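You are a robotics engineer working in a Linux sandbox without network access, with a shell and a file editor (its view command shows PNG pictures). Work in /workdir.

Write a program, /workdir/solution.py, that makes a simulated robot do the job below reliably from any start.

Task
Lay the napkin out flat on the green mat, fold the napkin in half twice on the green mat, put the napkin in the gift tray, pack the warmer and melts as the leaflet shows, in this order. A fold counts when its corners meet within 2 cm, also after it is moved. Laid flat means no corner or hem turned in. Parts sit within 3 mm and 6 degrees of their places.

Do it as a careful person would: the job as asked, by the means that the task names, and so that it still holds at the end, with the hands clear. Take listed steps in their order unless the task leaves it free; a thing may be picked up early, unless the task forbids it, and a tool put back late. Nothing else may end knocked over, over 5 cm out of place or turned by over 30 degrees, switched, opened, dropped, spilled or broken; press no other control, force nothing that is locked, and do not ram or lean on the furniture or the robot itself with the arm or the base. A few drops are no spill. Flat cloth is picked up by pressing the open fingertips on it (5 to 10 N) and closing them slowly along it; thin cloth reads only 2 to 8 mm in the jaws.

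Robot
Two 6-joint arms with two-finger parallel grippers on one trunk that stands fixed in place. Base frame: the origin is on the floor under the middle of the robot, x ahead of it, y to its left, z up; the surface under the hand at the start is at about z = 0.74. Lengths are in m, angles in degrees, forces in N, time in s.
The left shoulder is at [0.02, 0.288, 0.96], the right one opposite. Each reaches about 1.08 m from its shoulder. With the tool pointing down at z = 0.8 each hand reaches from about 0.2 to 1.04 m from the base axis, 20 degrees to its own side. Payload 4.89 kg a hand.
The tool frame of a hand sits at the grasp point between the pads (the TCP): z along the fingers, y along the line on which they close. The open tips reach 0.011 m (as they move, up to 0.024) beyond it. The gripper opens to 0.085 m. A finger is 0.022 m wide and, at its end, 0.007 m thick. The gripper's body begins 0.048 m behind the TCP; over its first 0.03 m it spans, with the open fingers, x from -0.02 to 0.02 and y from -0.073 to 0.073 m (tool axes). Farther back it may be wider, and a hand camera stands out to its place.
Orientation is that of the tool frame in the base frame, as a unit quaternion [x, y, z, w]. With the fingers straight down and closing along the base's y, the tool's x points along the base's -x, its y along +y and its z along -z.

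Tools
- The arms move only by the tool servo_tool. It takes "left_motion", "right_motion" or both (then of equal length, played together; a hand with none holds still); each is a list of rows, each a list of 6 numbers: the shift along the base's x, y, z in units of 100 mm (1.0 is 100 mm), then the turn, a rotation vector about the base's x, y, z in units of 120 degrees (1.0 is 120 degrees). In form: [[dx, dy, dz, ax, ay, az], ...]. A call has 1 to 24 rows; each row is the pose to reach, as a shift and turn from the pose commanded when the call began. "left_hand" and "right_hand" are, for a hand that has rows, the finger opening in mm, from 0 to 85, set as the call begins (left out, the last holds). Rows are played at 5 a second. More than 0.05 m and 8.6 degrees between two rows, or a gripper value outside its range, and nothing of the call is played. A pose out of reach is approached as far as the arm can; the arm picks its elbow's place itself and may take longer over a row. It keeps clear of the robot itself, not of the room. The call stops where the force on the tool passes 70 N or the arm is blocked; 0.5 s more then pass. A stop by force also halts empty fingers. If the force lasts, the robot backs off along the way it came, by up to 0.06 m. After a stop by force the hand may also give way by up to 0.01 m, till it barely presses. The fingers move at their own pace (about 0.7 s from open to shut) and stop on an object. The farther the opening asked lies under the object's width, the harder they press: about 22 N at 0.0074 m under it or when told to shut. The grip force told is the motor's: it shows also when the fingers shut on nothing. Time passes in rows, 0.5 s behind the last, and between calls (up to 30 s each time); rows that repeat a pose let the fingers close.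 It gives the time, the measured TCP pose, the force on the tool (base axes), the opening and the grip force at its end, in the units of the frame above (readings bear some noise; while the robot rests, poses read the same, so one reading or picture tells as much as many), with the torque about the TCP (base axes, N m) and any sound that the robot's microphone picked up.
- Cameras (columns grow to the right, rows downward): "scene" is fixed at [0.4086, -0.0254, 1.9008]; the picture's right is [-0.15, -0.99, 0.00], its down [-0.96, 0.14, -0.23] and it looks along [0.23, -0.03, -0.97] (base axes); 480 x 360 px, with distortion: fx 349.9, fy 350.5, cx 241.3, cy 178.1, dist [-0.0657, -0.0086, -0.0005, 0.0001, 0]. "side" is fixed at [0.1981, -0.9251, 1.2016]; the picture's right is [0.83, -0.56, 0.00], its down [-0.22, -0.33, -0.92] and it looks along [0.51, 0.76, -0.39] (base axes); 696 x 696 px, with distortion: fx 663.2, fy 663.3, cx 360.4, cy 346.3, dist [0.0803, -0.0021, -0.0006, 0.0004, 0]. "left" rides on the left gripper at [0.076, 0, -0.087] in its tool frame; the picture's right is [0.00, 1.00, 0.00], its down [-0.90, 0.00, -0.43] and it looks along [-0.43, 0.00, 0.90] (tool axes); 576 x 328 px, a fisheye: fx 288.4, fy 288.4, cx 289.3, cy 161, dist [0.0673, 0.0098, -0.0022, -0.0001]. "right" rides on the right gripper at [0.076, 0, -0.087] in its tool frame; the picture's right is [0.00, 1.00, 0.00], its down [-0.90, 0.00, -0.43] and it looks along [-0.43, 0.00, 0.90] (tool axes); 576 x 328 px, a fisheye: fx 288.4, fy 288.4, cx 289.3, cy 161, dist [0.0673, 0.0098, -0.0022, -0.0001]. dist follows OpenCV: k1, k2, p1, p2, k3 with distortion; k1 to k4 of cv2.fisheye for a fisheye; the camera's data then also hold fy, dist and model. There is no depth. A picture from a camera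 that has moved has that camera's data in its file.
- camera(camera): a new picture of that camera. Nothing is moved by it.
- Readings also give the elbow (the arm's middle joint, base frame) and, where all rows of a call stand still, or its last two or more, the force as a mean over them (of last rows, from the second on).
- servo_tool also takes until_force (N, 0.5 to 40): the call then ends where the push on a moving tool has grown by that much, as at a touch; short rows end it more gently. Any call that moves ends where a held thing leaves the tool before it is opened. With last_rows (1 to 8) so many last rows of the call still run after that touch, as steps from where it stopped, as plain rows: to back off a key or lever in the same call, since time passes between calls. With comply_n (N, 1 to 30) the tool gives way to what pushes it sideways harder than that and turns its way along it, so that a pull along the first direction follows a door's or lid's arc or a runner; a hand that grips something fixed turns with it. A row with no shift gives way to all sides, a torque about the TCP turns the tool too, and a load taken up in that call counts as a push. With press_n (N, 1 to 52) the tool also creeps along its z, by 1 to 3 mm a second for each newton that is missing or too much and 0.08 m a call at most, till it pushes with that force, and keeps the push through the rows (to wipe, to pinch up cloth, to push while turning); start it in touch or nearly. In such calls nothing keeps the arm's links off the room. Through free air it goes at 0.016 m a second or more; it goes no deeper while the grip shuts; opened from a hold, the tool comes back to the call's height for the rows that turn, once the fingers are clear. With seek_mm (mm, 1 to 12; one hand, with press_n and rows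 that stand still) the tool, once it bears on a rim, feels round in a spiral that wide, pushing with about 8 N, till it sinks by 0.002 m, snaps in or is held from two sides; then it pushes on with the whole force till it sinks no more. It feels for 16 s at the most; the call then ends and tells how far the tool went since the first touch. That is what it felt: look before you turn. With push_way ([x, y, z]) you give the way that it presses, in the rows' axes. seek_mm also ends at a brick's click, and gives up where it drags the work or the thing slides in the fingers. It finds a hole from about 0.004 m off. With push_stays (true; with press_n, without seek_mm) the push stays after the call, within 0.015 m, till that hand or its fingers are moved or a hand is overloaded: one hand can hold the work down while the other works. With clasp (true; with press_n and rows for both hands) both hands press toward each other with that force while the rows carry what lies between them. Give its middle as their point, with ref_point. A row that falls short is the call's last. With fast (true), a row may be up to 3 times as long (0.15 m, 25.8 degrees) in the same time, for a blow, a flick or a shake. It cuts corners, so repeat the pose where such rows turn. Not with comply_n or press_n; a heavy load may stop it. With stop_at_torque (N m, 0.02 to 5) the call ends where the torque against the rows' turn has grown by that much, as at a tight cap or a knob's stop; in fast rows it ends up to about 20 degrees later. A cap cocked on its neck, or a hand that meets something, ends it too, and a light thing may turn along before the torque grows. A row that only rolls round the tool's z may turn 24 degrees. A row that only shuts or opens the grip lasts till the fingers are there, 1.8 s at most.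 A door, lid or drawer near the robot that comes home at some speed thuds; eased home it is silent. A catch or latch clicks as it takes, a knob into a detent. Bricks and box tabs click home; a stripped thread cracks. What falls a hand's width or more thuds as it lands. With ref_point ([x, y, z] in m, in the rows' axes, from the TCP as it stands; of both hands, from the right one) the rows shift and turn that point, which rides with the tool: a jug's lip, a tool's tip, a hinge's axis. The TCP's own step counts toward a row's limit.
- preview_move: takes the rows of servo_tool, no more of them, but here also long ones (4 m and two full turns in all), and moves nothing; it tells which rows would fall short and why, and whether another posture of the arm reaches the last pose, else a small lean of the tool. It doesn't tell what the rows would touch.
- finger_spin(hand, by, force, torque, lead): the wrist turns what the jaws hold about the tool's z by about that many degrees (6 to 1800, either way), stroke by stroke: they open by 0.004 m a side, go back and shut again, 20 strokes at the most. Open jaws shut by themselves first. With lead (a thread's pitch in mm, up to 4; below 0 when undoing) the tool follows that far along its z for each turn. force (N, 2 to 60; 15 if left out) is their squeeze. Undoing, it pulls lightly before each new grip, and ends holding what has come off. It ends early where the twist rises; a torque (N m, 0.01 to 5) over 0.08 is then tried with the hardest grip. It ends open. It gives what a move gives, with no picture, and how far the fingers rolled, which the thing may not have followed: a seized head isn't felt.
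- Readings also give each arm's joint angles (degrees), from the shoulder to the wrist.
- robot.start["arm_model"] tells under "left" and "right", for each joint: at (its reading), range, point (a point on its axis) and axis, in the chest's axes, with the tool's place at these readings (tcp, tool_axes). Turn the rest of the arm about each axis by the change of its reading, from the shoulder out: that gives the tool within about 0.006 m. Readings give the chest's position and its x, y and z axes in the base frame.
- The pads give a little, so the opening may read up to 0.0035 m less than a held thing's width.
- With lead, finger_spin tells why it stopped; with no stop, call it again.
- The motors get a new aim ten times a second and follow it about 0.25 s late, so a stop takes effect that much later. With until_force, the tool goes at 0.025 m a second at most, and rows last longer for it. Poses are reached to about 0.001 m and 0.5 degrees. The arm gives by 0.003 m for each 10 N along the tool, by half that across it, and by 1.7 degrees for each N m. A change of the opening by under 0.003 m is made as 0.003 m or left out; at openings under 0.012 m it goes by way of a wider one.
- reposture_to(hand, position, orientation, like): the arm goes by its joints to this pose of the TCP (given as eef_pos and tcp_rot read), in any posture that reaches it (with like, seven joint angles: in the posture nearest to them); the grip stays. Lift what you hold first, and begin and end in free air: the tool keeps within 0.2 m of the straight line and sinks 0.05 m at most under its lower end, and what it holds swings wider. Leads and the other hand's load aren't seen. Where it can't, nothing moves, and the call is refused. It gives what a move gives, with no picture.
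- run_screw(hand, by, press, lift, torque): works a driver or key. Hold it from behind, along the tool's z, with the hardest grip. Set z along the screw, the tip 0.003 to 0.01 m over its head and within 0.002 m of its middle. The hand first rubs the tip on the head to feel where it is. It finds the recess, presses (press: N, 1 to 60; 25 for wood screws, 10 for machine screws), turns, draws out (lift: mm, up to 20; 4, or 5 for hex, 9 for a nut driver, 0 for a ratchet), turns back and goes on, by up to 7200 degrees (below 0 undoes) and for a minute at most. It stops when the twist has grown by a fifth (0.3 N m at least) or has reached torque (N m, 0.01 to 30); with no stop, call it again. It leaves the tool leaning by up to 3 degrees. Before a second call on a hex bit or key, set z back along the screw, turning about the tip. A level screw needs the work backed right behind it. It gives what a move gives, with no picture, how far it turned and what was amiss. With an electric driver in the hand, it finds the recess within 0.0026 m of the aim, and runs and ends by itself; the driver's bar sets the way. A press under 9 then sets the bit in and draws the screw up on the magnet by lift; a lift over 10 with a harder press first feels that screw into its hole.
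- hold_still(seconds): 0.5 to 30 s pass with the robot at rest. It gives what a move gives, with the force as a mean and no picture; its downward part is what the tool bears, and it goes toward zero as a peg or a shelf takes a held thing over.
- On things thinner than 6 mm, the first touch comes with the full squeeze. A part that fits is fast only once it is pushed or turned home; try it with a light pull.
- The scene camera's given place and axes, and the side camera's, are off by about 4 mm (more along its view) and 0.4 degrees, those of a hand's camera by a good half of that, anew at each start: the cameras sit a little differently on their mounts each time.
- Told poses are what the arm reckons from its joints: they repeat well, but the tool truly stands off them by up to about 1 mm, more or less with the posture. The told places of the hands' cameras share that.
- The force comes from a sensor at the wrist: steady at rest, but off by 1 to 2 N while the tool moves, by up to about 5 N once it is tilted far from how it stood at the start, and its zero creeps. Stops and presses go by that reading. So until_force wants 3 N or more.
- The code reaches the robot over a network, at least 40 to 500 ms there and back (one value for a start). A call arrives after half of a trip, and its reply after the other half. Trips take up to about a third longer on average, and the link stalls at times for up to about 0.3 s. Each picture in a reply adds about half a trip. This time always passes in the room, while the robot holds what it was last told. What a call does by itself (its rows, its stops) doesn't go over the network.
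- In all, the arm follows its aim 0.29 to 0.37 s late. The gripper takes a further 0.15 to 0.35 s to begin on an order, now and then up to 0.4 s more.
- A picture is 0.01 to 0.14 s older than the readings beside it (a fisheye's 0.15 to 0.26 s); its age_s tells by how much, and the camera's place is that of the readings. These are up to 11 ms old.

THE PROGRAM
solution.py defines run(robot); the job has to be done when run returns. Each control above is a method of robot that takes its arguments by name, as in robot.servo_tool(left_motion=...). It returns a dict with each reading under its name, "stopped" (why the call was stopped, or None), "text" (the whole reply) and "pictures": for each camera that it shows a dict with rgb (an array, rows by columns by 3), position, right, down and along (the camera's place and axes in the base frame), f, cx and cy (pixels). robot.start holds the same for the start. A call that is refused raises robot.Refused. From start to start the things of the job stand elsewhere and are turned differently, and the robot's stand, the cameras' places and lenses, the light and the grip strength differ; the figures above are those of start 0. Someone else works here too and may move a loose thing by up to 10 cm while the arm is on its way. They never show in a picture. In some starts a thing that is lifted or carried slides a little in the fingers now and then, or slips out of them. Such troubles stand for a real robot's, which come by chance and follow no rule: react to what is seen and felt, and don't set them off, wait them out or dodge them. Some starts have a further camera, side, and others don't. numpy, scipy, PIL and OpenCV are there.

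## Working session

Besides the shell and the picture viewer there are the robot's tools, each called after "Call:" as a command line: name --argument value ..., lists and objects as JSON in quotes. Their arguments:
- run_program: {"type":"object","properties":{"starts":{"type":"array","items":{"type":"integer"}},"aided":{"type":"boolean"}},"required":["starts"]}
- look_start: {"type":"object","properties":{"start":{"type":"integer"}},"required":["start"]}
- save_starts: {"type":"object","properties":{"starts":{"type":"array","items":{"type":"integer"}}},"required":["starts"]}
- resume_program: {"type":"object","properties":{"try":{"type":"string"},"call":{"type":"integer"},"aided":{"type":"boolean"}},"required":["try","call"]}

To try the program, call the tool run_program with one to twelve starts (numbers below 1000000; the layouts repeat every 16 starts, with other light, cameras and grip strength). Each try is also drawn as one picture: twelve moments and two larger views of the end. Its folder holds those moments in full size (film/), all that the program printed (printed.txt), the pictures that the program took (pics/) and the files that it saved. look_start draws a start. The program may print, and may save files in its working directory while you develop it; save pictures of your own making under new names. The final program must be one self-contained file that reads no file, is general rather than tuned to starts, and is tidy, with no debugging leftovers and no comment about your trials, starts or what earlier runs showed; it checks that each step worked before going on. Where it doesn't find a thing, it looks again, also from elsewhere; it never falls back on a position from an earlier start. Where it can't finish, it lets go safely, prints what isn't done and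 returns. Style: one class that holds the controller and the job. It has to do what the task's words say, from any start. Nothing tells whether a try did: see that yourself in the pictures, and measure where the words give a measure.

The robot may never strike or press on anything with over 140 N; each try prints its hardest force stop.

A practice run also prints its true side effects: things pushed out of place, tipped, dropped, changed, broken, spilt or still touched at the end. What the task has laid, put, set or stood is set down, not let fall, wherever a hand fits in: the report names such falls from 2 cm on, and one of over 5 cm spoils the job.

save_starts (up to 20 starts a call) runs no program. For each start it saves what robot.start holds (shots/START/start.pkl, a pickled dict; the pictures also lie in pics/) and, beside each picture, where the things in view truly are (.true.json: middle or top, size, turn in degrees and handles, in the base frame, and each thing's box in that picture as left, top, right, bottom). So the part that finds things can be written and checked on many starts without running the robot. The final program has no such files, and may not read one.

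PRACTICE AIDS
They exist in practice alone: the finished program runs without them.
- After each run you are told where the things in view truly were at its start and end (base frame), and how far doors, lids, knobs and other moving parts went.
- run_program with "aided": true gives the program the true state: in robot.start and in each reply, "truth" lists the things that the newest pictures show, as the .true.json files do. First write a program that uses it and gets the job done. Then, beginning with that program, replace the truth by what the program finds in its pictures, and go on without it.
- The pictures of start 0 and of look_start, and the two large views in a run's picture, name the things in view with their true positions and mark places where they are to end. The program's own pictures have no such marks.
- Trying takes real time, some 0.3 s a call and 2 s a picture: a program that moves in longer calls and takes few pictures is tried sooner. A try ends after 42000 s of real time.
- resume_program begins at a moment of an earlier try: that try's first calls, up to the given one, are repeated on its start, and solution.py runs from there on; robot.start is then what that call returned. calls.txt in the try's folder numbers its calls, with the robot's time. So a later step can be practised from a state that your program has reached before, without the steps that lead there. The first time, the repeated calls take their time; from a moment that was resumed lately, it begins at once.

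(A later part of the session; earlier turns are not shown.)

```bash
cd /workdir && cat src/a2_parts.py src/e_parts_vision.py src/f_pack.py
```

```text
BOARD = 0.752
BLOCK = 0.772          # the top of the tray's socket block
RIM = 0.778
TRAY = np.array([0.317, 0.222])
BAY = -0.047           # from the tray's middle to that of its bay, along x
UP = np.array([0, 0, 1.0, 0, 0, 0])


# profile and rims: circles (radius, height); hue and vivid: see likeness; seat: from the tray's middle;
# mouth: the circle (radius, z) that the part goes into; hold: the fingertips' height on the part.
class Part(namedtuple("Part", "profile rims hue vivid seat mouth hold")):
    radius = property(lambda self: max(self.profile)[0])
    half = property(lambda self: self.profile[-1][1] / 2)


MELT = ([(0.0138, 0.0), (0.0145, 0.001), (0.0145, 0.0178), (0.012, 0.021)], [(0.0145, 0.018)])
PARTS = {
    "tealight": Part([(0.019, 0.0), (0.019, 0.017)], [(0.019, 0.017)], 84, 0.55,
                     (0.105, 0.0548, 0.758), (0.0296, BLOCK), 0.011),
    "warmer": Part([(0.029, 0.0), (0.029, 0.0576)], [(0.029, 0.0576), (0.0244, 0.0576)], 183, 0.2,
                   (0.105, 0.0548, 0.765), (0.0296, BLOCK), 0.03),
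    "dish": Part([(0.024, 0.0), (0.0292, 0.008), (0.0292, 0.021)], [(0.0292, 0.021)], None, 0.0,
                 (0.105, 0.0548, 0.816), (0.0291, 0.8226), 0.009),
    "red melt": Part(*MELT, 1, 0.7, (0.105, 0.0548, 0.826), (0.0292, 0.837), 0.012),
    "purple melt": Part(*MELT, -55, 0.45, (0.1304, -0.0718, 0.765), (0.0157, BLOCK), 0.009),
    "orange melt": Part(*MELT, 59, 0.6, (0.1304, -0.0201, 0.765), (0.0157, BLOCK), 0.009),
    "green melt": Part(*MELT, 132, 0.35, (0.0796, -0.0718, 0.765), (0.0157, BLOCK), 0.009),
    "pink melt": Part(*MELT, -20, 0.3, (0.0796, -0.0201, 0.765), (0.0157, BLOCK), 0.009),
}


def circle(radius, z, x=0.0, y=0.0):
    return np.column_stack([radius * unit(np.arange(0, 360, 7.5)).T + (x, y), np.full(48, z)])


def nudged(pic, error):
    """The picture with its camera shifted and turned a little, in the camera's own axes."""
    axes = np.array([pic["right"], pic["down"], pic["along"]])
    right, down, along = Rotation.from_rotvec(error[3:]).as_matrix() @ axes
    return dict(pic, position=pic["position"] + error[:3] @ axes, right=right, down=down, along=along)


def finger_reach(opening):
    """How far the fingertips stand beyond the TCP."""
    return 0.057 * np.sqrt(1 - (opening / 0.114 - 0.096) ** 2) - 0.0322


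def hand_boxes(opening):
    """Points on boxes, in the tool frame: three round each finger, one round the body, one round the camera."""
    half, tip = opening / 2, finger_reach(opening)
    boxes = [((-x, x), side * (half + np.array(y)), z) for side in (-1, 1) for x, y, z in (
        (0.011, (0.0, 0.008), (-0.03, tip)), (0.016, (0.0, 0.016), (-0.04, tip - 0.02)),
        (0.02, (0.0, 0.032), (-0.06, tip - 0.034)))]
    boxes += [((-0.035, 0.035), (-0.066, 0.066), (-0.1, -0.05)), ((0.05, 0.1), (-0.025, 0.025), (-0.11, -0.07))]
    return [np.stack(np.meshgrid(*(np.linspace(*ends, 3) for ends in box)), -1).reshape(-1, 3) for box in boxes]


def sample(image, pixels):
    pixels = pixels.astype(np.float32)
    return cv2.remap(image, pixels[..., 0], pixels[..., 1], cv2.INTER_LINEAR)


def likeness(part, rgb):
    """From 0 to 1: how well colours suit a part, by their hue and vividness, or by being white."""
    red, yellow = tints(rgb)
    vivid, hue = np.hypot(red, yellow - 0.07), np.degrees(np.arctan2(yellow - 0.07, red))
    if part.hue is None:
        return np.clip((rgb[..., 2] - 120) / 80, 0, 1) * np.clip((0.3 - vivid) / 0.12, 0, 1)
    return np.exp(-0.5 * (wrap(hue - part.hue) / 11) ** 2) * np.clip((vivid - part.vivid) / 0.15, 0, 1)


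class Shape:
    """Circles that bound a solid, and circles that show as edges, to be fitted to pictures.

    A state is the shape's position, its rotation vector and six numbers by which the camera is nudged.
    """

    def __init__(self, solid, rims):
        self.solid = np.concatenate(solid) if solid else None
        self.rims = rims

    @staticmethod
    def pixels(pic, points, state):
        return project(nudged(pic, state[6:]), Rotation.from_rotvec(state[3:6]).apply(points) + state[:3])

    def edges(self, pic, state):
        """The points of the shape that lie on edges in a picture, and the normals of these edges."""
        loops = []
        if self.solid is not None:
            uv = self.pixels(pic, self.solid, state)
            hull = cv2.convexHull(uv.astype(np.float32), returnPoints=False).ravel()
            hull = np.append(hull, hull[0])
            run = np.append(0.0, np.cumsum(norm(np.diff(uv[hull], axis=0))))
            stops = np.linspace(0.0, run[-1], 64, endpoint=False)
            loops.append(np.column_stack([np.interp(stops, run, column) for column in self.solid[hull].T]))
        eye = Rotation.from_rotvec(state[3:6]).inv().apply(pic["position"] - state[:3])
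        loops += [rim for rim in self.rims if eye[2] - rim[0, 2] > 0.2 * norm(eye - rim[0])]
        ways = np.concatenate([np.roll(uv, 1, 0) - np.roll(uv, -1, 0)
                               for uv in (self.pixels(pic, loop, state) for loop in loops)])
        return np.concatenate(loops), ways[:, ::-1] * (1, -1) / np.maximum(norm(ways), 1e-9)[:, None]

    @staticmethod
    def contrast(pic, pixels, normals):
        return norm(sample(pic["lab"], pixels + normals) - sample(pic["lab"], pixels - normals))

    def snap(self, pics, state, within):
        """The level shift of a state that puts the edges on the most contrast."""
        shifts = np.pad(grid((0, 0), within, within, 0.001).reshape(-1, 2), ((0, 0), (0, 1)))
        score = np.zeros(len(shifts))
        for pic in pics:
            points, normals = self.edges(pic, state)
            pixels = project(pic, Rotation.from_rotvec(state[3:6]).apply(points) + state[:3] + shifts[:, None])
            score += (np.sqrt(self.contrast(pic, pixels, normals)) * (sample(pic["free"], pixels) == 255)).sum(1)
        return state + np.pad(shifts[np.argmax(score)], (0, 9))

    def fit(self, pics, state, spread, reaches=(4, 2.5, 1.5)):
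        """The state that suits the pictures best, and the share of its edges that they bear out.

        spread tells how far each number of the state may be off; zero keeps it fixed.
        """
        spread, change = np.pad(spread, (0, 12 - len(spread))), np.zeros(12)
        free = spread > 0
        for reach in reaches:
            found, offered = [], 0
            for pic in pics:
                points, normals = self.edges(pic, state + change)
                steps = np.arange(-reach - 1, reach + 1.01, 0.2)
                lines = self.pixels(pic, points, state + change)[:, None] + steps[:, None] * normals[:, None]
                strength = self.contrast(pic, lines, normals[:, None])
                best = np.argmax(strength * (1 - 0.3 * (steps / steps[-1]) ** 2), 1)
                rows = np.arange(len(best))
                shown = (sample(pic["free"], lines) == 255).all(1)
                good = shown & (strength[rows, best] > 3.0) & (np.abs(steps[best]) < reach + 0.7)
                found.append((pic, points[good], normals[good], lines[rows, best][good]))
                offered += shown.sum()
            if sum(len(entry[1]) for entry in found) < 20:
                return state, 0.0

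            def misses(scaled):
                change[free] = scaled * spread[free]
                off = np.concatenate([((self.pixels(pic, points, state + change) - seen) * normals).sum(1)
                                      for pic, points, normals, seen in found if len(points)])
                return np.append(off / (0.25 + off ** 2) ** 0.25, scaled)

            result = optimize.least_squares(misses, change[free] / spread[free], max_nfev=12)
            off = misses(result.x)[:-free.sum()]
        return state + change, np.exp(-(off / 0.9) ** 4).sum() / offered


def body(part, sunk=0.0):
    """The shape of a part about its middle, without what is sunk into a socket."""
    return Shape([circle(radius, max(z, sunk) - part.half) for radius, z in part.profile],
                 [circle(radius, z - part.half) for radius, z in part.rims])


def sockets(names):
    return Shape([], [circle(*PARTS[name].mouth, *PARTS[name].seat[:2]) for name in names if PARTS[name].mouth[1] == BLOCK])


def state_at(position, turn=(0.0, 0.0, 0.0)):
    return np.concatenate([position, turn, np.zeros(6)])


def axis_of(state):
    return Rotation.from_rotvec(state[3:6]).apply([0.0, 0.0, 1.0])


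def tilt_of(state):
    return np.degrees(np.arccos(np.clip(axis_of(state)[2], -1, 1)))


    # ------------------------------------------------------------------ seeing the tray and the parts

    def on_tray(self, x, y):
        return self.tray[:2] + Rotation.from_rotvec(self.tray[3:6]).apply([x, y, 0.0])[:2]

    def spot_tray(self, pic):
        """The state of the tray: the oblong that is warmer in colour than all around it."""
        cell = 0.002
        xy = grid(self.mat + (-0.06, -0.42), 0.36, 0.4, cell)
        rgb, seen = top_view(pic, xy, RIM)
        red, yellow = tints(cv2.GaussianBlur(rgb, (0, 0), 0.7))
        warmth = np.where(seen, np.clip(red + yellow, 0.0, 0.6) * (red > -0.05), 0.25).astype(np.float32)
        local, best = grid((0, 0), 0.21, 0.21, cell), (0.08, None)
        for yaw in np.arange(-24, 25, 1.5):
            beyond = (np.abs(local @ np.column_stack([unit(yaw), unit(yaw + 90)])) - TRAY / 2).max(-1)
            inside, outside = (beyond > -0.012) & (beyond < 0), (beyond > 0) & (beyond < 0.012)
            score = cv2.filter2D(warmth, -1, np.float32(inside / inside.sum() - outside / outside.sum()))
            if score.max() > best[0]:
                best = (score.max(), state_at([*xy.reshape(-1, 2)[np.argmax(score)], 0.0], [0, 0, np.radians(yaw)]))
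        if best[1] is None:
            return None
        shape = sockets(name for name in PARTS if name not in self.packed)
        state, share = shape.fit([pic], shape.snap([pic], best[1], 0.024), [0.01, 0.01, 0, 0, 0, 0.03])
        return state if share > 0.5 else None

    @staticmethod
    def spot(name, pic, centre, half, z=None):
        """Where a picture shows a blob like the part, on the level of its middle. None if nowhere."""
        part, cell = PARTS[name], 0.0015
        radius, z = part.radius, BOARD + part.half if z is None else z
        xy = grid(centre, half[0] + 2 * radius, half[1] + 2 * radius, cell)
        rgb, seen = top_view(pic, xy, z)
        alike = np.float32(likeness(part, cv2.GaussianBlur(rgb, (0, 0), 0.7)) * seen)
        alike = cv2.morphologyEx(alike, cv2.MORPH_CLOSE, disc(0.8 * radius / cell))
        out = norm(grid((0, 0), 2 * radius, 2 * radius, cell)) / radius
        inside, around = out < 1.05, (out > 1.3) & (out < 1.9)
        score = cv2.filter2D(alike, -1, np.float32(inside / inside.sum() - 1.3 * around / around.sum()))
        score[(np.abs(xy - centre) > half).any(-1)] = 0.0
        if score.max() < 0.22:
            return None
        peak = xy.reshape(-1, 2)[np.argmax(score)]
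        return np.append(xy[(score > 0.9 * score.max()) & (norm(xy - peak) < radius)].mean(0), z)

    def stance(self, name, pics, near):
        """How a part stands or lies, from pictures of two places. None if they do not bear it out."""
        part = PARTS[name]
        spots = [self.spot(name, pic, near[:2], (0.06, 0.06), near[2]) for pic in pics]
        if any(spot is None for spot in spots):
            return None
        rays = [(spot - pic["position"]) / norm(spot - pic["position"]) for spot, pic in zip(spots, pics)]
        across = [np.eye(3) - np.outer(ray, ray) for ray in rays]
        middle = np.linalg.solve(sum(across), sum(plane @ spot for plane, spot in zip(across, spots)))
        shape, spread = body(part), [0.01, 0.01, 0.01, 0.3, 0.3]
        half, fits = part.half, []
        for z in (BOARD + half, middle[2], middle[2] - half):
            fits.append(shape.fit(pics, shape.snap(pics, state_at([*middle[:2], z]), 0.01), spread))
        state, share = max(fits, key=lambda fit: fit[1])
        if share < 0.6 or tilt_of(state) > 6 or abs(state[2] - half - BOARD) > 0.003:
            turns = [np.radians(tilt) * np.append(unit(way), 0.0) for tilt in (40, 90) for way in range(0, 360, 45)]
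            fits += [shape.fit(pics, state_at(middle, turn), spread, (6, 4, 2.5, 1.5)) for turn in turns]
            state, share = max(fits, key=lambda fit: fit[1] + 0.04 * (tilt_of(fit[0]) < 8))
        self.fits = fits
        return state if share > 0.35 else None

    # ------------------------------------------------------------------ packing the parts

    def move(self, *poses, speed=0.24, opening=None, **options):
        grip = None if opening is None else {"right": 1000 * opening}
        return self.go({"right": list(poses)}, speed, grip, **options)

    def watch(self, hand="right"):
        """A picture from a hand, once it has come to rest."""
        self.stay([hand])
        return self.look(hand)

    def view(self, xy, z, yaw, hand="right"):
        now, path = self.pose(hand), [self.aim(hand, xy, z, yaw)]
        if norm(now[:2] - xy) > 0.03:
            path = [self.raised(hand, 0.89), self.aim(hand, xy, max(z, 0.89), yaw)] + path
        elif now[2] < z - 0.02:
            path = [self.raised(hand, z - 0.02)] + path
        self.go({hand: path}, grip={hand: 85} if now[2] > z - 0.03 else None)
        return self.watch(hand)

    def overviews(self):
        for x, y, z, yaw in ((-0.16, -0.54, 1.1, 0), (-0.02, -0.6, 1.03, 50), (-0.02, -0.38, 1.03, -50)):
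            yield self.view(self.on_mat(x, y), z, yaw)

    def find_tray(self):
        """Find the tray from above, then fix its place from close by."""
        for pic in self.overviews():
            tray = self.spot_tray(pic)
            if tray is not None:
                self.tray = tray
                self.spot_loose(pic, self.on_tray(0.0, -0.25), (0.2, 0.17))
                if self.fit_sockets("right"):
                    return True
        return False

    def spot_loose(self, pic, centre, half):
        spots = {name: self.spot(name, pic, centre, half) for name in PARTS if name not in self.packed}
        self.loose.update({name: spot for name, spot in spots.items() if spot is not None})
        return spots

    def fit_sockets(self, hand):
        """Look at the free sockets. This tells the tray's place and, the first time, how the hand's camera sits."""
        first = hand not in self.camera_errors
        stands = [(0.03, 0.0, 1.03, 0), (0.1, -0.02, 0.87, -85), (0.085, 0.0, 0.85, 0), (0.1, 0.0, 0.87, 85)]
        pics = [self.view(self.on_tray(x, y), z, yaw, hand) for x, y, z, yaw in (stands if first else [(0.09, 0.0, 0.9, 0)])]
        shape = sockets(name for name in list(PARTS)[1:] if name not in self.packed)
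        spread = [0.01, 0.01, 0, 0, 0, 0.05 * (len(shape.rims) > 1)] + first * [0.003, 0.003, 0.003, 0.005, 0.005, 0.005]
        state, share = shape.fit(pics, shape.snap(pics, self.tray, 0.012), spread, (6, 4, 2.5, 1.5))
        self.w("calib", hand, np.round(state * 1000, 1).tolist(), share)
        if share < 0.55:
            return False
        self.tray = state_at(state[:3], state[3:6])
        self.camera_errors.setdefault(hand, state[6:])
        return True

    def leads(self, name):
        """Places at which a part may be: where it was last, then what views from above show."""
        if name in self.loose:
            yield self.loose[name]
        for half in ((0.2, 0.17), (0.26, 0.42)):
            for pic in self.overviews():
                near = self.spot_loose(pic, self.on_tray(0.0, -0.25), half)[name]
                if near is not None:
                    yield near

    def find(self, name):
        """The state of a loose part, and posts for the other parts round it. None if it is not seen."""
        part = PARTS[name]
        for near in self.leads(name):
            by_stack = self.packed and norm(near[:2] - self.seat_of("warmer")[:2]) < 0.11
            z = max(near[2] + part.half + 0.085, 0.89 * bool(by_stack))
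            pics = [self.view(near[:2], z, -40)]
            nearer = self.spot(name, pics[0], near[:2], (0.09, 0.09), near[2])
            if nearer is None:
                continue
            if norm(nearer - near) > 0.02:
                near, pics = nearer, [self.view(nearer[:2], z, -40)]
            pics.append(self.view(near[:2], z, 40))
            state = self.stance(name, pics, near)
            self.report(name, "stance", state, sorted([(round(q, 2), round(tilt_of(s)), round(heading(axis_of(s)))) for s, q in self.fits])[::-1][:5])
            if state is not None:
                self.loose[name] = state[:3]
                spots = list(self.loose.items())
                spots += [(other, self.spot(other, pic, state[:2], (0.11, 0.11))) for pic in pics for other in self.loose]
                return state, [(*spot[:2], PARTS[other].radius, spot[2] + PARTS[other].half) for other, spot in spots
                               if other != name and spot is not None and norm(spot[:2] - state[:2]) > 0.025]
        return None, []

    def seat_of(self, name):
        part = PARTS[name]
        return np.append(self.on_tray(*part.seat[:2]), part.seat[2] + part.half)

    def posts(self, loose):
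        """What a hand must keep off, as upright posts (x, y, radius, top): the rim, the napkin, the leaflet, parts."""
        (x, y), steps = TRAY / 2 - 0.0035, np.linspace(-1, 1, 60)
        posts = [(*self.on_tray(*point), 0.0035, RIM) for s in steps
                 for point in ((x, s * y), (-x, s * y), (0.048, s * y), (s * x, y), (s * x, -y))]
        posts += [(*self.on_tray(0.235 + back, 0.35 * s - 0.1), 0.03, TABLE + 2.7 * back + 0.03)
                  for s in steps for back in (0.0, 0.02, 0.045, 0.09)]
        posts += [(*self.seat_of(name)[:2], PARTS[name].radius, self.seat_of(name)[2] + PARTS[name].half)
                  for name in self.packed]
        return np.array(posts + loose)

    def clearance(self, pose, opening, posts, load=()):
        points = pose[:3] + self.attitude(pose).apply(np.concatenate([*hand_boxes(opening), *load]))
        beside = norm(points[:, None, :2] - posts[:, :2]) - posts[:, 2]
        return np.maximum(beside, points[:, None, 2] - posts[:, 3]).min()

    def roomiest(self, poses, opening, posts):
        """The pose that leaves the most room, and of equal ones the least turned."""
        return max(poses, key=lambda pose: min(self.clearance(pose, opening, posts), 0.01) - 2e-5 * abs(pose[3])
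                   - (not self.reaches("right", pose + 0.1 * UP)))

    def gripping(self, part, middle, yaw, lean=(0.0, 0.0), depth=None):
        """The pose in which the fingertips reach `depth` past a part's middle."""
        depth = part.half - part.hold if depth is None else depth
        return self.placed(middle[:2], middle[2], yaw, lean, finger_reach(2 * part.radius) - depth)

    def grips(self, part):
        return -0.005 < self.width("right") - 2 * part.radius < 0.003 and self.now["right_grasp_force"] > 5

    def take(self, name, state, pose):
        """Shut the jaws on a part, after a last look from close by. Tells whether they hold it."""
        part = PARTS[name]
        above = 2 * part.half - part.hold + 0.012 + 0.012 * (tilt_of(state) > 10)
        self.move(pose + max(self.pose("right")[2] - pose[2], above) * UP, pose + above * UP, opening=2 * part.radius + 0.014)
        again, share = body(part).fit([self.watch()], state, [0.003, 0.003], (6, 4, 2.5, 1.5))
        self.report(name, "last", again, round(share, 2))
        pose = pose + np.pad(again[:2] - state[:2], (0, 4))
        if share < 0.4:
            return False
        if self.move(pose + (above - 0.006) * UP, pose, speed=0.025, until_force=8):
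            if self.pose("right")[2] - pose[2] > 0.008:
                return False
            self.move(self.pose("right") + 0.002 * UP)
        self.stay(["right"], grip=2000 * part.radius - 8)
        return self.grips(part)

    def release(self, part, wider=0.0045):
        self.stay(["right"], grip=max(2000 * part.radius + 1000 * wider, 1000 * self.width("right")))
        self.move(self.pose("right") + 0.035 * UP, speed=0.08)

    def ferry(self, name, goal, posts):
        """Carry a part to over a pose, as low as the things on the way allow. Tells whether it is still held."""
        part, start = PARTS[name], self.pose("right")
        path, load = np.linspace(start, goal, 16), [circle(part.radius, finger_reach(2 * part.radius) + part.hold)]
        for z in np.arange(start[2] + 0.02, 1.0, 0.01):
            path[:, 2] = np.maximum(path[:, 2], z)
            if min(self.clearance(pose, 2 * part.radius, posts, load) for pose in path) > 0.012:
                break
        stopped = self.move(*path, speed=0.15)
        self.loose[name] = np.append(self.pose("right")[:2], BOARD + part.half)
        return not stopped and self.grips(part)

    def set_down(self, name, goal, posts):
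        if self.ferry(name, goal, posts):
            self.move(goal + 0.012 * UP, speed=0.1)
            self.move(goal - 0.006 * UP, speed=0.01, until_force=4)

    def stand_up(self, name, state, loose):
        """Take a part that lies or leans, turn it up and set it down on a free spot of the board."""
        part, posts = PARTS[name], self.posts(loose)
        tilt, way = min(tilt_of(state), 90.0), heading(axis_of(state))
        low, high = min(tilt / 2, 20.0), min(tilt - min(tilt / 2, 20.0), 46.0)
        plans = {wrap(way): (high, low), wrap(way + 180): (low, high)}
        pose = self.roomiest([self.gripping(part, state, yaw, -first * unit(way), 0.007) for yaw, (first, _) in plans.items()],
                             2 * part.radius + 0.014, posts)
        spots = [self.on_tray(x, y) for x in np.arange(-0.1, 0.07, 0.04) for y in np.arange(-0.3, -0.17, 0.04)]
        goals = [self.gripping(part, [*xy, BOARD + part.half + 0.005], pose[3], plans[pose[3]][1] * unit(way), 0.007) for xy in spots]
        if self.take(name, state, pose):
            self.set_down(name, max(goals, key=lambda goal: min(self.clearance(goal, 0.085, posts), 0.015)
                                    + min((norm(posts[:, :2] - goal[:2]) - posts[:, 2]).min(), 0.07)), posts)
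        self.release(part, 0.014)

    def sight(self, name, pic, held):
        """Where a picture shows the socket or the part that the held part goes into. None if not near its place."""
        part, xy = PARTS[name], self.seat_of(name)[:2]
        cv2.fillConvexPoly(pic["free"], cv2.convexHull(Shape.pixels(pic, 1.08 * body(part).solid, held).astype(np.int32)), 0)
        if part.mouth[1] == BLOCK:
            shape, guess = Shape([], [circle(*part.mouth)]), state_at([*xy, 0.0])
        else:
            shape, guess = body(PARTS[self.packed[-1]]), state_at(self.seat_of(self.packed[-1]))
        state, share = shape.fit([pic], guess, [0.003, 0.003], (6, 4, 2.5, 1.5))
        self.w("mouth", np.round((state[:2] - xy) * 1000, 1), round(share, 2))
        if share < 0.5 or norm(state[:2] - xy) > 0.005:
            return None
        if part.mouth[1] == BLOCK:
            self.tray[:2] += state[:2] - xy
            return state[:2]
        return (state[:2] + xy) / 2

    def insert(self, name, state, loose):
        """Take a part to its seat and lower it by touch. Tells whether it was let go there."""
        part, posts, seat = PARTS[name], self.posts(loose), self.seat_of(name)
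        sunk, rest = part.mouth[1] - part.seat[2], BOARD + part.half
        level = np.append(state[:2], rest if abs(state[2] - rest) < 0.004 else state[2])
        origin = self.roomiest([self.gripping(part, level, yaw) for yaw in range(-100, 101, 10)], 2 * part.radius + 0.014, posts)
        pose = self.roomiest([self.gripping(part, seat, yaw) for yaw in range(-100, 101, 5)], 2 * part.radius + 0.005, posts)
        ahead = np.array([*(0.7 * part.radius * unit(pose[3])), 0.032 + sunk, 0, 0, 0])
        if not (self.take(name, state, origin) and self.ferry(name, pose + ahead, posts)):
            return False
        pic, now = self.watch(), self.pose("right")
        nominal = state_at(now[:3] + seat - pose[:3])
        held, share = body(part).fit([pic], nominal, [0.002, 0.002, 0.004, 0.1, 0.1], (6, 4, 2.5, 1.5))
        self.report(name, "held", held, np.round(self.attitude(now).inv().apply(held[:3] - nominal[:3]) * 1000, 1), round(share, 2))
        self.report(name, "nominal", nominal, round(body(part).fit([pic], nominal, [0.0005, 0.0005, 0.0005], (2, 1.5))[1], 2))
        target = self.sight(name, pic, held)
        if target is None:
            self.set_down(name, origin, posts)
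            self.release(part)
            self.find_tray()
            return False
        pose[:2] = target
        if self.move(np.array([*target, *now[2:]]), pose + (min(sunk, 0.007) + 0.006) * UP, speed=0.1):
            return False
        self.move(pose - 0.003 * UP, speed=0.008, until_force=5)
        self.w("short", round((self.pose("right")[2] - pose[2]) * 1000, 1))
        if self.grips(part) and name != "red melt" and self.pose("right")[2] - pose[2] > 0.003:
            self.stay(["right"], press_n=8, seek_mm=4)
            self.w("short", round((self.pose("right")[2] - pose[2]) * 1000, 1))
        return self.grips(part)

    def seated(self, name):
        """Look at a part in its seat from two sides. Returns its state, or None, and whether it sits well."""
        part, seat = PARTS[name], self.seat_of(name)
        pics = [self.view(seat[:2], max(seat[2] + part.half + 0.07, 0.875 * ("dish" in self.packed)), yaw) for yaw in (-20, 60)]
        shape = body(part, (part.mouth[1] - part.seat[2]) * (part.mouth[1] == BLOCK))
        state, share = shape.fit(pics, shape.snap(pics, state_at(seat), 0.006), [0.005, 0.005, 0.005, 0.15, 0.15])
        self.report(name, "check", state, np.round((state[:3] - seat) * 1000, 1), round(share, 2))
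        if share < 0.45 or self.spot(name, pics[0], seat[:2], (0.015, 0.015), seat[2]) is None and part.hue not in (None, 183):
            return None, False
        off = state[:3] - seat
        sits = norm(off[:2]) < (0.0026 if name == "red melt" else 0.007) and off[2] < 0.0035
        sits = sits and (name == "tealight" or tilt_of(state) < 6)
        if sits and part.mouth[1] == BLOCK and norm(off[:2]) > 0.002:
            self.tray[:2] += off[:2]
        return state, sits

    def press_home(self, name, state):
        """Press on a part's top with both fingertips."""
        part = PARTS[name]
        opening, top = 2 * part.radius - 0.014, self.seat_of(name)[2] + part.half
        pose = self.roomiest([self.placed(state[:2], top, yaw, (0, 0), finger_reach(opening)) for yaw in range(-100, 101, 10)],
                             opening, self.posts([]))
        self.move(pose + 0.04 * UP, pose + 0.012 * UP, opening=opening)
        self.move(pose - 0.003 * UP, speed=0.008, until_force=6)
        self.move(pose + 0.04 * UP, speed=0.1)

    def pack(self, name):
        part, state, loose = PARTS[name], None, []
        for _ in range(8):
            if state is None:
                state, loose = self.find(name)
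            if state is None:
                return False
            if tilt_of(state) > 9:
                self.stand_up(name, state, loose)
                state = None
                continue
            placed, state = self.insert(name, state, loose), None
            self.release(part)
            if placed:
                state, sits = self.seated(name)
                if state is not None and not sits and name != "red melt":
                    self.press_home(name, state)
                    state, sits = self.seated(name)
                if sits:
                    self.packed.append(name)
                    del self.loose[name]
                    return True
        return False
```

```bash
cd /workdir && cat st.py fq.py lg.sh t5.py; cat fake.py | head -80; cat runs/034_start62/calls.txt | tail -70
```

```text
import re,glob,sys,numpy as np,ast
for d in sorted(glob.glob(sys.argv[1]+'_start*')):
    print('==',d); out=[]
    for l in open(d+'/log.txt'):
        m=re.match(r'\[\d+s c([\d.]+)\] (N\d+|VAR|SHORT|hem|\s+TEXT) ?(.*)',l)
        if not m: continue
        t,k,r=m.groups(); t=int(float(t))
        if k=='VAR': out.append(r); continue
        if k=='hem': out.append('hem'+r[0]); continue
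        if 'TEXT' in k:
            if 'left the' in r or 'force' in r or 'block' in r: out.append('!!'+r[15:60])
            continue
        if k=='SHORT': continue
        w=r.split()
        if w[0]=='SEEN': out.append(f'\n  {t} {k} S{w[1]}'+(' '+' '.join(w[2:6]) if w[1]=='None' else ''))
        elif w[0]=='trail': out.append(w[1])
        elif w[0] in('corner',): out.append(w[1])
        elif w[0] in ('abandon','lifted','opened','stroked','hang','tips','ends'): out.append(w[0])
        elif w[0]=='swept': out.append(f'swept({float(w[1])*1000:.1f},{float(w[2])*1000:.1f})')
        elif w[0].startswith('stowed'): out.append(r[:34])
    print(' '.join(out))
import re,glob,sys,numpy as np,ast
# fq.py RUN : accuracy by stage, corners in layer order
for d in sorted(glob.glob(sys.argv[1]+'_*')):
    L=open(d+'/log.txt').read().split('\n'); print('==',d[-7:],L[0].split('VAR')[-1]); line=''; order=None; swept=0
    for l in L:
        m=re.match(r'\[\d+s c([\d.]+)\] N\d+ (.*?) ?(area [\d.]+)? ?TRUE open (\S+) top (\S+) (\[\[.*\]\])',l)
        if not m: continue
        t=m.group(2); C=np.array(ast.literal_eval(m.group(6))); D=np.linalg.norm(C[:,None]-C,axis=-1); D2=np.linalg.norm((C[:,None]-C)[...,:2],axis=-1)
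        f=lambda C:''.join('(%d,%d,%d)'%tuple(c) for c in C)
        if t.startswith('SEEN 0'):
            i=np.argsort(C[:,0]); n=i[:2][np.argsort(C[i[:2],1])]; fa=i[2:][np.argsort(C[i[2:],1])]; order=[fa[0],fa[1],n[1],n[0]]
            print('  flat',m.group(4),f(C[order]),[int(D2[order[k],order[(k+1)%4]]) for k in range(4)])
        elif order is None: continue
        elif t.startswith('SEEN 1'): print('  f1',f(C[order]),int(D[order[0],order[1]]),int(D[order[2],order[3]])); swept=0
        elif t.startswith('swept') and D.max()>150: print('   sw',t[6:],f(C[order[2:]]))
        elif t.startswith('SEEN 2') and not swept: print('  f2',f(C[order]),f'{D.max():.0f}/{D2.max():.0f}'); swept=1
        elif t.startswith(('swept','swung','landed','unpl','stowed')): print(f'   {t[:4]} {D.max():.0f}/{D2.max():.0f}',f(C[order]) if t.startswith('stowed') and 'not' not in t else '',end='\n' if t.startswith('stowed') else '')
#!/bin/sh
# lg.sh RUN : compact log
sed -E "s/servo_tool //; s/'(left|right)_motion': /\1/g; s/'(left|right)_hand': /g/g; s/'//g; s/, /,/g; s/\.0([],])/\1/g; s/ +/ /g" $1/log.txt | grep -v ' look ' | cut -c1-${2:-230}
import sys,os,numpy as np,fake,geo,importlib.util,pickle
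sp=importlib.util.spec_from_file_location('s','/workdir/solution.py'); S=importlib.util.module_from_spec(sp); sp.loader.exec_module(S)
os.makedirs('/tmp/f',exist_ok=True)
M=np.array([.698,.098]); poly=[[-.167,.167],[-.167,-.167],[.167,-.167],[.167,.167]]
f=fake.Fake(0,lambda s,cam: fake.render(s,cam,poly,M)); os.chdir('/tmp/f')
o=f.servo_tool
def st(**a):
    n=o(**a)
    for h in S.HANDS:
        if h+'_hand' in a: n[h+'_grasp_force']=20*(a[h+'_hand']<1)
    return n
f.servo_tool=st
c=S.Dev(f); c.SMOOTH=.012; c.FOLD_INSET=.033; c.DEEP=.06; c.TILT=3; c.mat=M; c.tray=S.state_at([M[0]-.066,M[1]-.355,0])
cl=c.survey(); c.describe(cl,0); print(c.is_flat(cl),c.drape(cl))
poly[:]=[[-.19,.05],[-.19,-.115],[.145,-.115],[.145,.05]]
cl=c.survey(); print(c.is_folded(cl,1)); 
sc=c.see_cloth
import types
k=[0]
def note(text,*a,**kw):
    S.Dev.note(c,text,*a,**kw)
    if text.startswith('swept') and k[0]==0: k[0]=1; poly[0][0]=poly[1][0]=-.06
c.note=note
print(c.turn_over(cl))
poly[:]=[[-.022,.05],[-.022,-.115],[.145,-.115],[.145,.05]]
cl=c.survey(); print(c.is_folded(cl,2),c.stow(cl),c.is_stowed(.2),c.fetch()); print(c.spread(cl)); c.put_down(); c.clear_hands()
"""Kinematic stand-in for the robot, to catch plain errors before a slow run."""
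import numpy as np,geo,copy
from scipy.spatial.transform import Rotation as R
class Fake:
    class Refused(Exception): pass
    def __init__(s,i,pics):
        s.start=geo.start(i); s.start['truth']=list(geo.truth(i).values()); s.n={k:copy.deepcopy(v) for k,v in s.start.items() if k!='pictures'}; s.n['text']='clock'; s.n['stopped']=None; s.pics=pics
    def servo_tool(s,**a):
        n=s.n=copy.deepcopy(s.n)
        for h in ('left','right'):
            if h+'_motion' in a:
                m=np.array(a[h+'_motion']); assert len(m)<=24
                d=np.diff(np.vstack([np.zeros(6),m]),axis=0); r=R.from_rotvec(np.vstack([np.zeros(6),m])[:,3:]*120,degrees=True)
                assert np.linalg.norm(d[:,:3],axis=1).max()<=0.5+1e-6,d; assert np.degrees((r[1:]*r[:-1].inv()).magnitude()).max()<=8.6
                n[h+'_eef_pos']=list(np.array(n[h+'_eef_pos'])+m[-1,:3]/10); n[h+'_tcp_rot']=list((r[-1]*R.from_quat(n[h+'_tcp_rot'])).as_quat())
                if h+'_hand' in a: n[h+'_width']=max(a[h+'_hand']/1000,0.002)
                n[h+'_ft_force']=[0,0,a.get('press_n',0)]
        n['clock']=round(n['clock']+0.2*len(m)+0.7,1); return n
    def camera(s,camera): return dict(s.n,pictures={camera:s.pics(s,camera)})
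def render(s,cam,poly,M):
    import cv2
    if cam not in ('left','right'): return s.start['pictures'][cam]
    p=dict(s.start['pictures'][cam]); r=R.from_quat(s.n[cam+'_tcp_rot'])
    p['position']=np.array(s.n[cam+'_eef_pos'])+r.apply([0.076,0,-0.087]); p['right']=r.apply([0,1,0]); p['down']=r.apply([-0.903,0,-0.43]); p['along']=r.apply([-0.43,0,0.903])
    v,u=np.mgrid[:328,:576]; a,b=(u-p['cx'])/p['f'],(v-p['cy'])/p['f']; rd=np.hypot(a,b)+1e-9; t=rd.copy()
    for _ in range(5): t=rd/np.polyval([*p['dist'][::-1],1],t*t)
    d=(np.sin(t)*a/rd)[...,None]*p['right']+(np.sin(t)*b/rd)[...,None]*p['down']+np.cos(t)[...,None]*p['along']
    P=p['position'][:2]+d[...,:2]*((0.742-p['position'][2])/np.minimum(d[...,2],-1e-3))[...,None]-M
    im=np.full((328,576,3),170,np.uint8); im[np.abs(P).max(-1)<0.22]=(110,165,100)
    poly=np.array(poly); E=np.roll(poly,-1,0)-poly
    ins=np.min([(P-q)@np.array([-e[1],e[0]]) for q,e in zip(poly,E)],0)>0
    im[ins]=(225,120,60); p['rgb']=im; return p
def load(f):
    import json,cv2
    p=json.load(open(f+'.json')); p={k:(np.array(v) if isinstance(v,list) else v) for k,v in p.items()}; p['rgb']=cv2.imread(f+'.png')[...,::-1].copy(); return p
242 373.7 s servo_tool
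243 373.8 s camera
244 375.5 s servo_tool
245 376.4 s servo_tool
246 376.6 s camera
247 379.5 s servo_tool
248 380.5 s servo_tool
249 380.6 s camera
250 384.1 s servo_tool
251 384.2 s camera
252 384.4 s camera
253 385.9 s servo_tool
254 387.2 s servo_tool
255 388.6 s servo_tool
256 390.0 s servo_tool
257 391.6 s servo_tool
258 393.5 s servo_tool
259 395.2 s servo_tool
260 397.1 s servo_tool
261 397.2 s camera
262 397.4 s camera
263 401.0 s servo_tool
264 401.1 s camera
265 402.2 s servo_tool
266 402.3 s camera
267 402.5 s camera
268 402.7 s camera
269 404.2 s servo_tool
270 405.6 s servo_tool
271 406.9 s servo_tool
272 408.3 s servo_tool
273 409.9 s servo_tool
274 411.6 s servo_tool
275 411.7 s camera
276 411.9 s camera
277 413.5 s servo_tool
278 419.2 s servo_tool
279 420.2 s servo_tool
280 420.4 s camera
281 422.8 s servo_tool
282 422.9 s camera
283 424.6 s servo_tool
284 425.6 s servo_tool
285 425.7 s camera
286 429.6 s servo_tool
287 431.4 s servo_tool
288 431.6 s camera
289 435.2 s servo_tool
290 435.4 s camera
291 435.6 s camera
292 437.2 s servo_tool
293 438.6 s servo_tool
294 440.2 s servo_tool
295 442.0 s servo_tool
296 443.8 s servo_tool
297 445.4 s servo_tool
298 445.5 s camera
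299 445.7 s camera
300 449.1 s servo_tool
301 449.2 s camera
302 449.4 s camera
303 451.1 s servo_tool
304 452.4 s servo_tool
305 457.6 s servo_tool
306 457.7 s camera
307 460.7 s servo_tool
308 460.8 s camera
309 462.5 s servo_tool
310 463.9 s servo_tool
311 469.6 s servo_tool
```

```bash
cd /workdir && python3 st.py runs/034 | cut -c1-260; python3 fq.py runs/034 | cut -c1-220
```

```text
== runs/034_start52
0.012 0.019 0.06 
  59 N1 SNone 1.7 1.4 6.6 4.4 L=0.320 L=0.392 L=0.411 d=0.279 hang 
  278 N11 SNone 2.4 0.3 2.8 5.6 L=0.419 d=0.275 hang 
  392 N17 SNone 1.3 0.7 0.5 0.3 hem1 hang 
  440 N20 S0 tips hang 
  475 N23 S1 ends swept(2.5,3.2) lifted ends ends opened
== runs/034_start53
0.02 0.019 0.06 
  44 N1 SNone 4.9 1.9 1.6 4.2 L=0.389 L=0.413 d=0.287 hang 
  169 N9 S0 tips hang 
  195 N12 S1 ends swept(9.7,3.6) lifted ends ends opened stroked 
  225 N20 S2 ends swept(10.1,9.7) stowed: not seen  TRUE open 0.24 t 
  269 N27 S2 ends swept(4.4,4.4) stowed: not seen  TRUE open 0.23 t 
  312 N34 S2 ends swept(4.0,8.0) stowed: not seen  TRUE open 0.22 t 
  357 N41 S2 ends swept(4.0,6.1) !!1 (left hand): the arm was blocked (arm near  stowed: not seen  TRUE open 0.23 t 
  401 N48 S2 ends swept(4.0,5.7) stowed: not seen  TRUE open 0.22 t 
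  444 N55 S2 ends swept(8.8,3.2) !!14 (left hand): the arm was blocked (arm near abandon 
  476 N59 SNone 0.8 0.9 0.5 0.3
== runs/034_start54
0.012 0.033 0.06 
  53 N1 SNone 2.2 8.9 1.9 2.5 L=0.330 L=0.436 d=0.296 hang 
  189 N9 S0 tips abandon 
  214 N12 SNone 0.4 0.2 0.3 0.2 hem1 hang 
  255 N15 S0 tips hang 
  283 N18 S1 ends swept(4.9,6.5) abandon 
  303 N22 S1 ends swept(3.2,2.9) lifted ends ends opened stroked 
  343 N30 S2 ends swept(12.1,4.9) stowed: not seen  TRUE open 0.24 t 
  402 N37 S2 ends swept(10.8,4.9) stowed: not seen  TRUE open 0.23 t 
  461 N44 SNone 0.5 0.9 2.2 0.4 L=0.199
== runs/034_start55
0.02 0.033 0.06 
  52 N1 SNone 3.9 2.4 0.8 4.2 L=0.364 L=0.424 d=0.286 abandon 
  214 N8 SNone 4.9 3.7 1.1 4.0 L=0.411 d=0.259 hang 
  298 N14 SNone 1.2 0.9 0.4 0.7 hem1 hang 
  355 N17 SNone 0.1 1.5 0.4 0.3 hem3 hang 
  409 N20 S0 tips hang 
  441 N23 S1 ends swept(8.7,1.5) abandon 
  464 N27 S1 ends swept(2.9,0.0) abandon 
  486 N31 S1 ends swept(2.9,1.5) abandon 
  507 N35 SNone 1.4 1.6 0.1 0.2
== runs/034_start56
0.012 0.019 0.05 
  49 N1 SNone 2.3 1.0 1.3 2.2 L=0.420 d=0.305 hang 
  127 N7 SNone 0.7 0.2 0.6 0.1 hem2 abandon 
  166 N9 SNone 0.4 0.2 0.5 1.3 hem0 hang 
  197 N12 S0 tips hang 
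  227 N15 S1 ends swept(4.2,4.2) abandon 
  244 N19 S1 ends swept(4.6,2.7) lifted ends ends opened stroked 
  274 N27 S2 ends swept(6.5,8.0) stowed: not seen  TRUE open 0.24 t 
  320 N34 S2 ends swept(6.5,3.0) !!14 (left hand): the arm was blocked (arm near abandon 
  353 N38 S2 ends swept(4.6,4.9) stowed: not seen  TRUE open 0.23 t 
  402 N45 S2 ends swept(6.8,5.3) !!14 (left hand): the arm was blocked (arm near abandon 
  436 N49 S2 ends swept(5.7,3.4) !!14 (left hand): the arm was blocked (arm near abandon 
  471 N53 S2 ends swept(5.3,3.4) !!14 (left hand): the arm was blocked (arm near abandon 
  505 N57 S2 ends swept(9.9,8.7)
== runs/034_start57
0.02 0.019 0.05 
  57 N1 SNone 5.7 4.7 2.2 3.0 L=0.388 L=0.426 d=0.301 hang 
  189 N9 SNone 0.8 0.2 1.3 0.3 hem0 hang 
  226 N12 SNone 0.9 0.9 1.1 0.2 hem1 hang 
  265 N15 S0 tips abandon 
  290 N18 SNone 0.3 1.2 0.2 1.0 hem1 hang 
  347 N21 S0 tips hang 
  377 N24 S1 ends swept(3.2,2.7) lifted ends ends opened stroked 
  416 N32 S2 ends swept(4.0,10.0) stowed: not seen  TRUE open 0.24 t 
  474 N39 S2 ends swept(2.7,4.7)
== runs/034_start58
0.012 0.033 0.05 
  45 N1 SNone 6.7 7.8 1.2 2.6 L=0.395 L=0.428 d=0.299 hang 
  179 N9 S0 tips hang 
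  207 N12 S1 ends swept(2.4,3.2) lifted ends ends opened stroked 
  235 N20 S2 ends swept(6.4,6.4) stowed: not seen  TRUE open 0.25 t 
  278 N27 S2 ends swept(4.0,10.4) stowed: not seen  TRUE open 0.24 t 
  321 N34 S2 ends swept(8.0,4.8) stowed: not seen  TRUE open 0.25 t 
  362 N41 S2 ends swept(9.6,5.6) !!14 (left hand): the arm was blocked (arm near abandon 
  394 N45 S2 ends swept(8.3,7.7) stowed: not seen  TRUE open 0.24 t 
  437 N52 SNone 1.2 0.7 0.4 2.3 L=0.181
== runs/034_start59
0.02 0.033 0.05 
  55 N1 SNone 5.6 2.4 2.6 1.7 L=0.284 L=0.425 d=0.296 hang 
  201 N9 SNone 0.2 0.7 0.5 1.9 hem0 hang 
  236 N12 SNone 0.4 0.6 0.4 0.4 hem1 hang 
  292 N15 SNone 0.4 0.1 0.3 0.2 hem2 hang 
  332 N18 SNone 0.4 0.1 0.5 0.3 hem0 abandon 
  369 N20 SNone 0.3 0.4 0.6 0.4 hem2 hang 
  411 N23 SNone 0.3 0.1 0.3 0.3 L=0.409
== runs/034_start60
0.012 0.019 0.06 
  50 N1 SNone 1.4 9.4 2.1 2.7 L=0.323 L=0.445 d=0.289 hang 
  192 N9 S0 tips hang 
  220 N12 S1 ends swept(3.1,2.9) lifted ends ends opened stroked 
  254 N20 S2 ends swept(5.7,3.9) stowed: not seen  TRUE open 0.24 t 
  305 N27 S2 ends swept(9.9,8.3) !!14 (left hand): the arm was blocked (arm near abandon 
  342 N31 S2 ends swept(4.7,5.2) stowed: not seen  TRUE open 0.24 t 
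  394 N38 S2 ends swept(8.3,3.1) stowed: not seen  TRUE open 0.25 t 
  445 N45 S2 ends swept(3.9,8.1)
== runs/034_start61
0.02 0.019 0.06 
  54 N1 SNone 8.0 2.5 7.3 4.5 L=0.401 d=0.269 hang 
  148 N7 SNone 5.6 0.1 4.4 5.6 L=0.394 L=0.431 d=0.289 hang 
  280 N15 SNone 0.7 0.1 1.5 1.6 hem0 hang 
  334 N18 SNone 1.4 0.3 0.9 0.9 hem1 !!15 (left hand): the held thing left the tool; abandon 
  371 N20 SNone 3.9 1.6 5.0 4.7 L=0.414 d=0.281 hang
== runs/034_start62
0.012 0.033 0.06 
  47 N1 SNone 3.9 11.2 1.3 1.7 L=0.416 d=0.294 hang 
  134 N7 SNone 0.5 0.2 0.2 2.4 hem1 hang 
  184 N10 S0 tips hang 
  210 N13 S1 ends swept(4.9,3.8) lifted ends ends opened stroked 
  242 N21 S2 ends swept(8.0,3.5) stowed: not seen  TRUE open 0.24 t 
  290 N28 S2 ends swept(5.3,3.2) !!15 (left hand): the arm was blocked (arm near abandon 
  325 N32 S2 ends swept(5.3,4.6) stowed: not seen  TRUE open 0.23 t 
  373 N39 S2 ends swept(4.9,5.6) stowed: not seen  TRUE open 0.24 t 
  422 N46 S2 ends swept(3.5,3.8) !!14 (left hand): the arm was blocked (arm near abandon 
  457 N50 SNone 0.7 0.7 0.6 1.5
== runs/034_start63
0.02 0.033 0.06 
  50 N1 SNone 6.8 1.9 1.3 3.8 L=0.342 L=0.429 d=0.298 hang 
  173 N9 SNone 3.2 0.6 0.4 1.1 hem1 hang 
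  226 N12 S0 tips hang 
  254 N15 S1 ends swept(3.2,6.7) lifted ends ends opened stroked 
  289 N23 S2 ends swept(9.9,7.5) stowed: not seen  TRUE open 0.24 t 
  341 N30 S2 ends swept(5.2,4.3) stowed: not seen  TRUE open 0.22 t 
  389 N37 S2 ends swept(6.7,2.9) stowed: not seen  TRUE open 0.21 t 
  440 N44 SNone 0.3 0.9 0.8 0.4 L=0.180
== start52  0.012 0.019 0.06
  flat 0.95 (156,-155,5)(117,147,1)(-193,154,8)(-172,-171,11) [304, 310, 325, 328]
  f1 (145,13,9)(123,1,10)(-196,1,17)(-188,16,2) 25 22
   sw 0.0025 0.0032 (-162,3,29)(-159,21,0)
== start53  0.02 0.019 0.06
  flat 0.97 (123,-142,7)(123,187,1)(-210,186,1)(-202,-147,3) [329, 333, 333, 325]
  f1 (146,10,1)(144,16,6)(-189,23,3)(-188,19,2) 8 4
   sw 0.0097 0.0036 (-154,12,4)(-151,18,3)
  f2 (143,17,1)(141,22,2)(140,17,19)(123,16,12) 23/20
   swep 19/13    swun 24/18    land 23/18    unpl 23/17    stow 23/17 
   swep 38/14    swun 41/22    land 41/22    unpl 40/28    stow 40/31 
   swep 69/59    swun 74/61    land 75/59    unpl 52/45    stow 52/45 
   swep 45/36    swun 50/42    land 43/37    unpl 45/39    stow 43/38 
   swep 42/38    swun 43/39    land 42/37    unpl 41/36    stow 41/36 
   swep 26/25 == start54  0.012 0.033 0.06
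  flat 0.95 (129,-150,1)(121,171,11)(-208,174,12)(-197,-149,4) [321, 329, 323, 326]
  flat 0.97 (149,-169,1)(150,159,3)(-180,148,9)(-178,-183,6) [328, 330, 331, 327]
  f1 (141,13,1)(146,19,3)(-183,18,11)(-191,18,1) 8 12
   sw 0.0049 0.0065 (-158,2,32)(-160,13,4)
  f1 (135,14,1)(136,24,4)(-186,8,19)(-186,13,1) 10 18
   sw 0.0032 0.0029 (-153,4,28)(-155,0,28)
  f2 (137,8,1)(138,18,1)(129,17,3)(133,22,7) 16/15
   swep 13/11    swun 19/17    land 18/16    unpl 19/17    stow 19/17 
   swep 20/18    swun 25/19    land 25/19    unpl 20/19    stow 20/19 
== start55  0.02 0.033 0.06
  flat 0.95 (132,-130,1)(115,201,8)(-208,170,1)(-200,-151,4) [331, 324, 321, 332]
  f1 (143,48,1)(144,52,7)(-186,48,6)(-191,45,3) 7 6
   sw 0.0087 0.0015 (-164,41,27)(-156,34,11)
  f1 (142,40,1)(142,44,7)(-188,47,9)(-184,38,7) 7 10
   sw 0.0029 0.0 (-159,43,17)(-152,35,11)
  f1 (135,30,1)(135,34,7)(-180,48,13)(-177,41,1) 7 14
   sw 0.0029 0.0015 (-149,43,13)(-141,39,11)
== start56  0.012 0.019 0.05
  flat 0.95 (126,-149,1)(128,185,6)(-202,183,2)(-198,-139,19) [334, 330, 322, 324]
  f1 (139,46,2)(139,52,7)(-193,53,7)(-196,44,1) 7 11
   sw 0.0042 0.0042 (-159,40,6)(-159,34,8)
  f1 (134,51,3)(135,56,7)(-180,42,1)(-171,35,1) 6 11
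   sw 0.0046 0.0027 (-146,34,2)(-146,33,6)
  f2 (139,46,1)(140,50,3)(148,43,24)(122,41,18) 27/26
   swep 30/29    swun 32/30    land 33/30    unpl 32/29    stow 32/29 
   swep 32/6    swep 29/8    swun 29/8    land 30/9    unpl 31/30    stow 31/30 
   swep 32/31    swep 32/31    swep 40/31    swep 38/11 == start57  0.02 0.019 0.05
  flat 0.96 (153,-163,10)(152,152,1)(-158,181,11)(-172,-142,1) [315, 311, 323, 325]
  flat 0.97 (161,-164,2)(146,159,11)(-180,142,1)(-171,-183,10) [323, 326, 325, 332]
  f1 (133,16,1)(134,21,10)(-194,12,1)(-202,11,1) 10 8
   sw 0.0032 0.0027 (-166,8,10)(-166,10,1)
  f2 (136,18,1)(137,23,6)(135,13,17)(111,13,25) 35/28
   swep 43/36    swun 54/48    land 55/50    unpl 55/49    stow 55/49 
   swep 43/40    swun 43/43    land 45/44 == start58  0.012 0.033 0.05
  flat 0.94 (101,-136,1)(124,180,1)(-203,177,1)(-210,-149,11) [316, 327, 326, 311]
  f1 (126,45,12)(153,33,1)(-176,52,4)(-195,48,1) 31 19
   sw 0.0024 0.0032 (-165,45,14)(-158,36,28)
  f2 (123,36,2)(152,26,1)(137,50,4)(139,49,8) 31/31
   swep 31/31    swun 32/32    land 32/32    unpl 33/32    stow 33/32 
   swep 14/12    swun 15/14    land 16/15    unpl 21/20    stow 21/20 
   swep 31/25    swun 28/22    land 28/22    unpl 32/31    stow 32/31 
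   swep 30/30    swep 30/30    swun 34/34    land 34/34    unpl 34/34    stow 33/33 
== start59  0.02 0.033 0.05
== start60  0.012 0.019 0.06
  flat 0.96 (152,-145,1)(138,184,1)(-188,178,1)(-170,-156,5) [329, 326, 334, 322]
  f1 (146,11,1)(137,19,1)(-188,22,1)(-185,19,1) 12 4
   sw 0.0031 0.0029 (-157,23,9)(-156,17,2)
  f2 (142,9,1)(133,17,1)(146,21,8)(134,12,14) 16/15
   swep 16/14    swun 17/15    land 17/15    unpl 17/13    stow 17/13 
   swep 16/13    swep 34/4    swun 43/10    land 43/9    unpl 19/14    stow 17/15 
   swep 14/14    swun 15/14    land 15/14    unpl 15/15    stow 15/15 
   swep 16/16    swun 15/15    land 15/15 == start61  0.02 0.019 0.06
== start62  0.012 0.033 0.06
  flat 0.99 (147,-154,18)(146,170,3)(-188,162,1)(-178,-173,1) [324, 334, 335, 325]
  f1 (141,18,1)(143,22,6)(-193,25,1)(-192,23,1) 6 2
   sw 0.0049 0.0038 (-163,22,5)(-161,19,1)
  f2 (138,16,1)(138,19,2)(137,18,9)(132,17,16) 16/6
   swep 20/12    swun 24/18    land 24/18    unpl 23/17    stow 23/17 
   swep 18/18    swep 45/16    swun 43/12    land 43/12    unpl 39/23    stow 39/23 
   swep 31/24    swun 28/24    land 28/25    unpl 29/25    stow 29/25 
   swep 30/26 == start63  0.02 0.033 0.06
  flat 0.98 (152,-174,1)(149,155,12)(-182,145,1)(-181,-183,1) [329, 331, 328, 333]
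  f1 (138,50,3)(141,49,16)(-190,51,2)(-200,46,3) 13 11
   sw 0.0032 0.0067 (-166,36,23)(-177,36,1)
  f2 (130,54,1)(133,55,9)(141,45,4)(137,44,11) 16/14
   swep 17/15    swun 19/17    land 19/17    unpl 18/16    stow 19/16 
   swep 22/15    swun 28/16    land 28/16    unpl 21/19    stow 21/19 
   swep 65/52    swun 78/63    land 78/60    unpl 60/49    stow 57/45 
```

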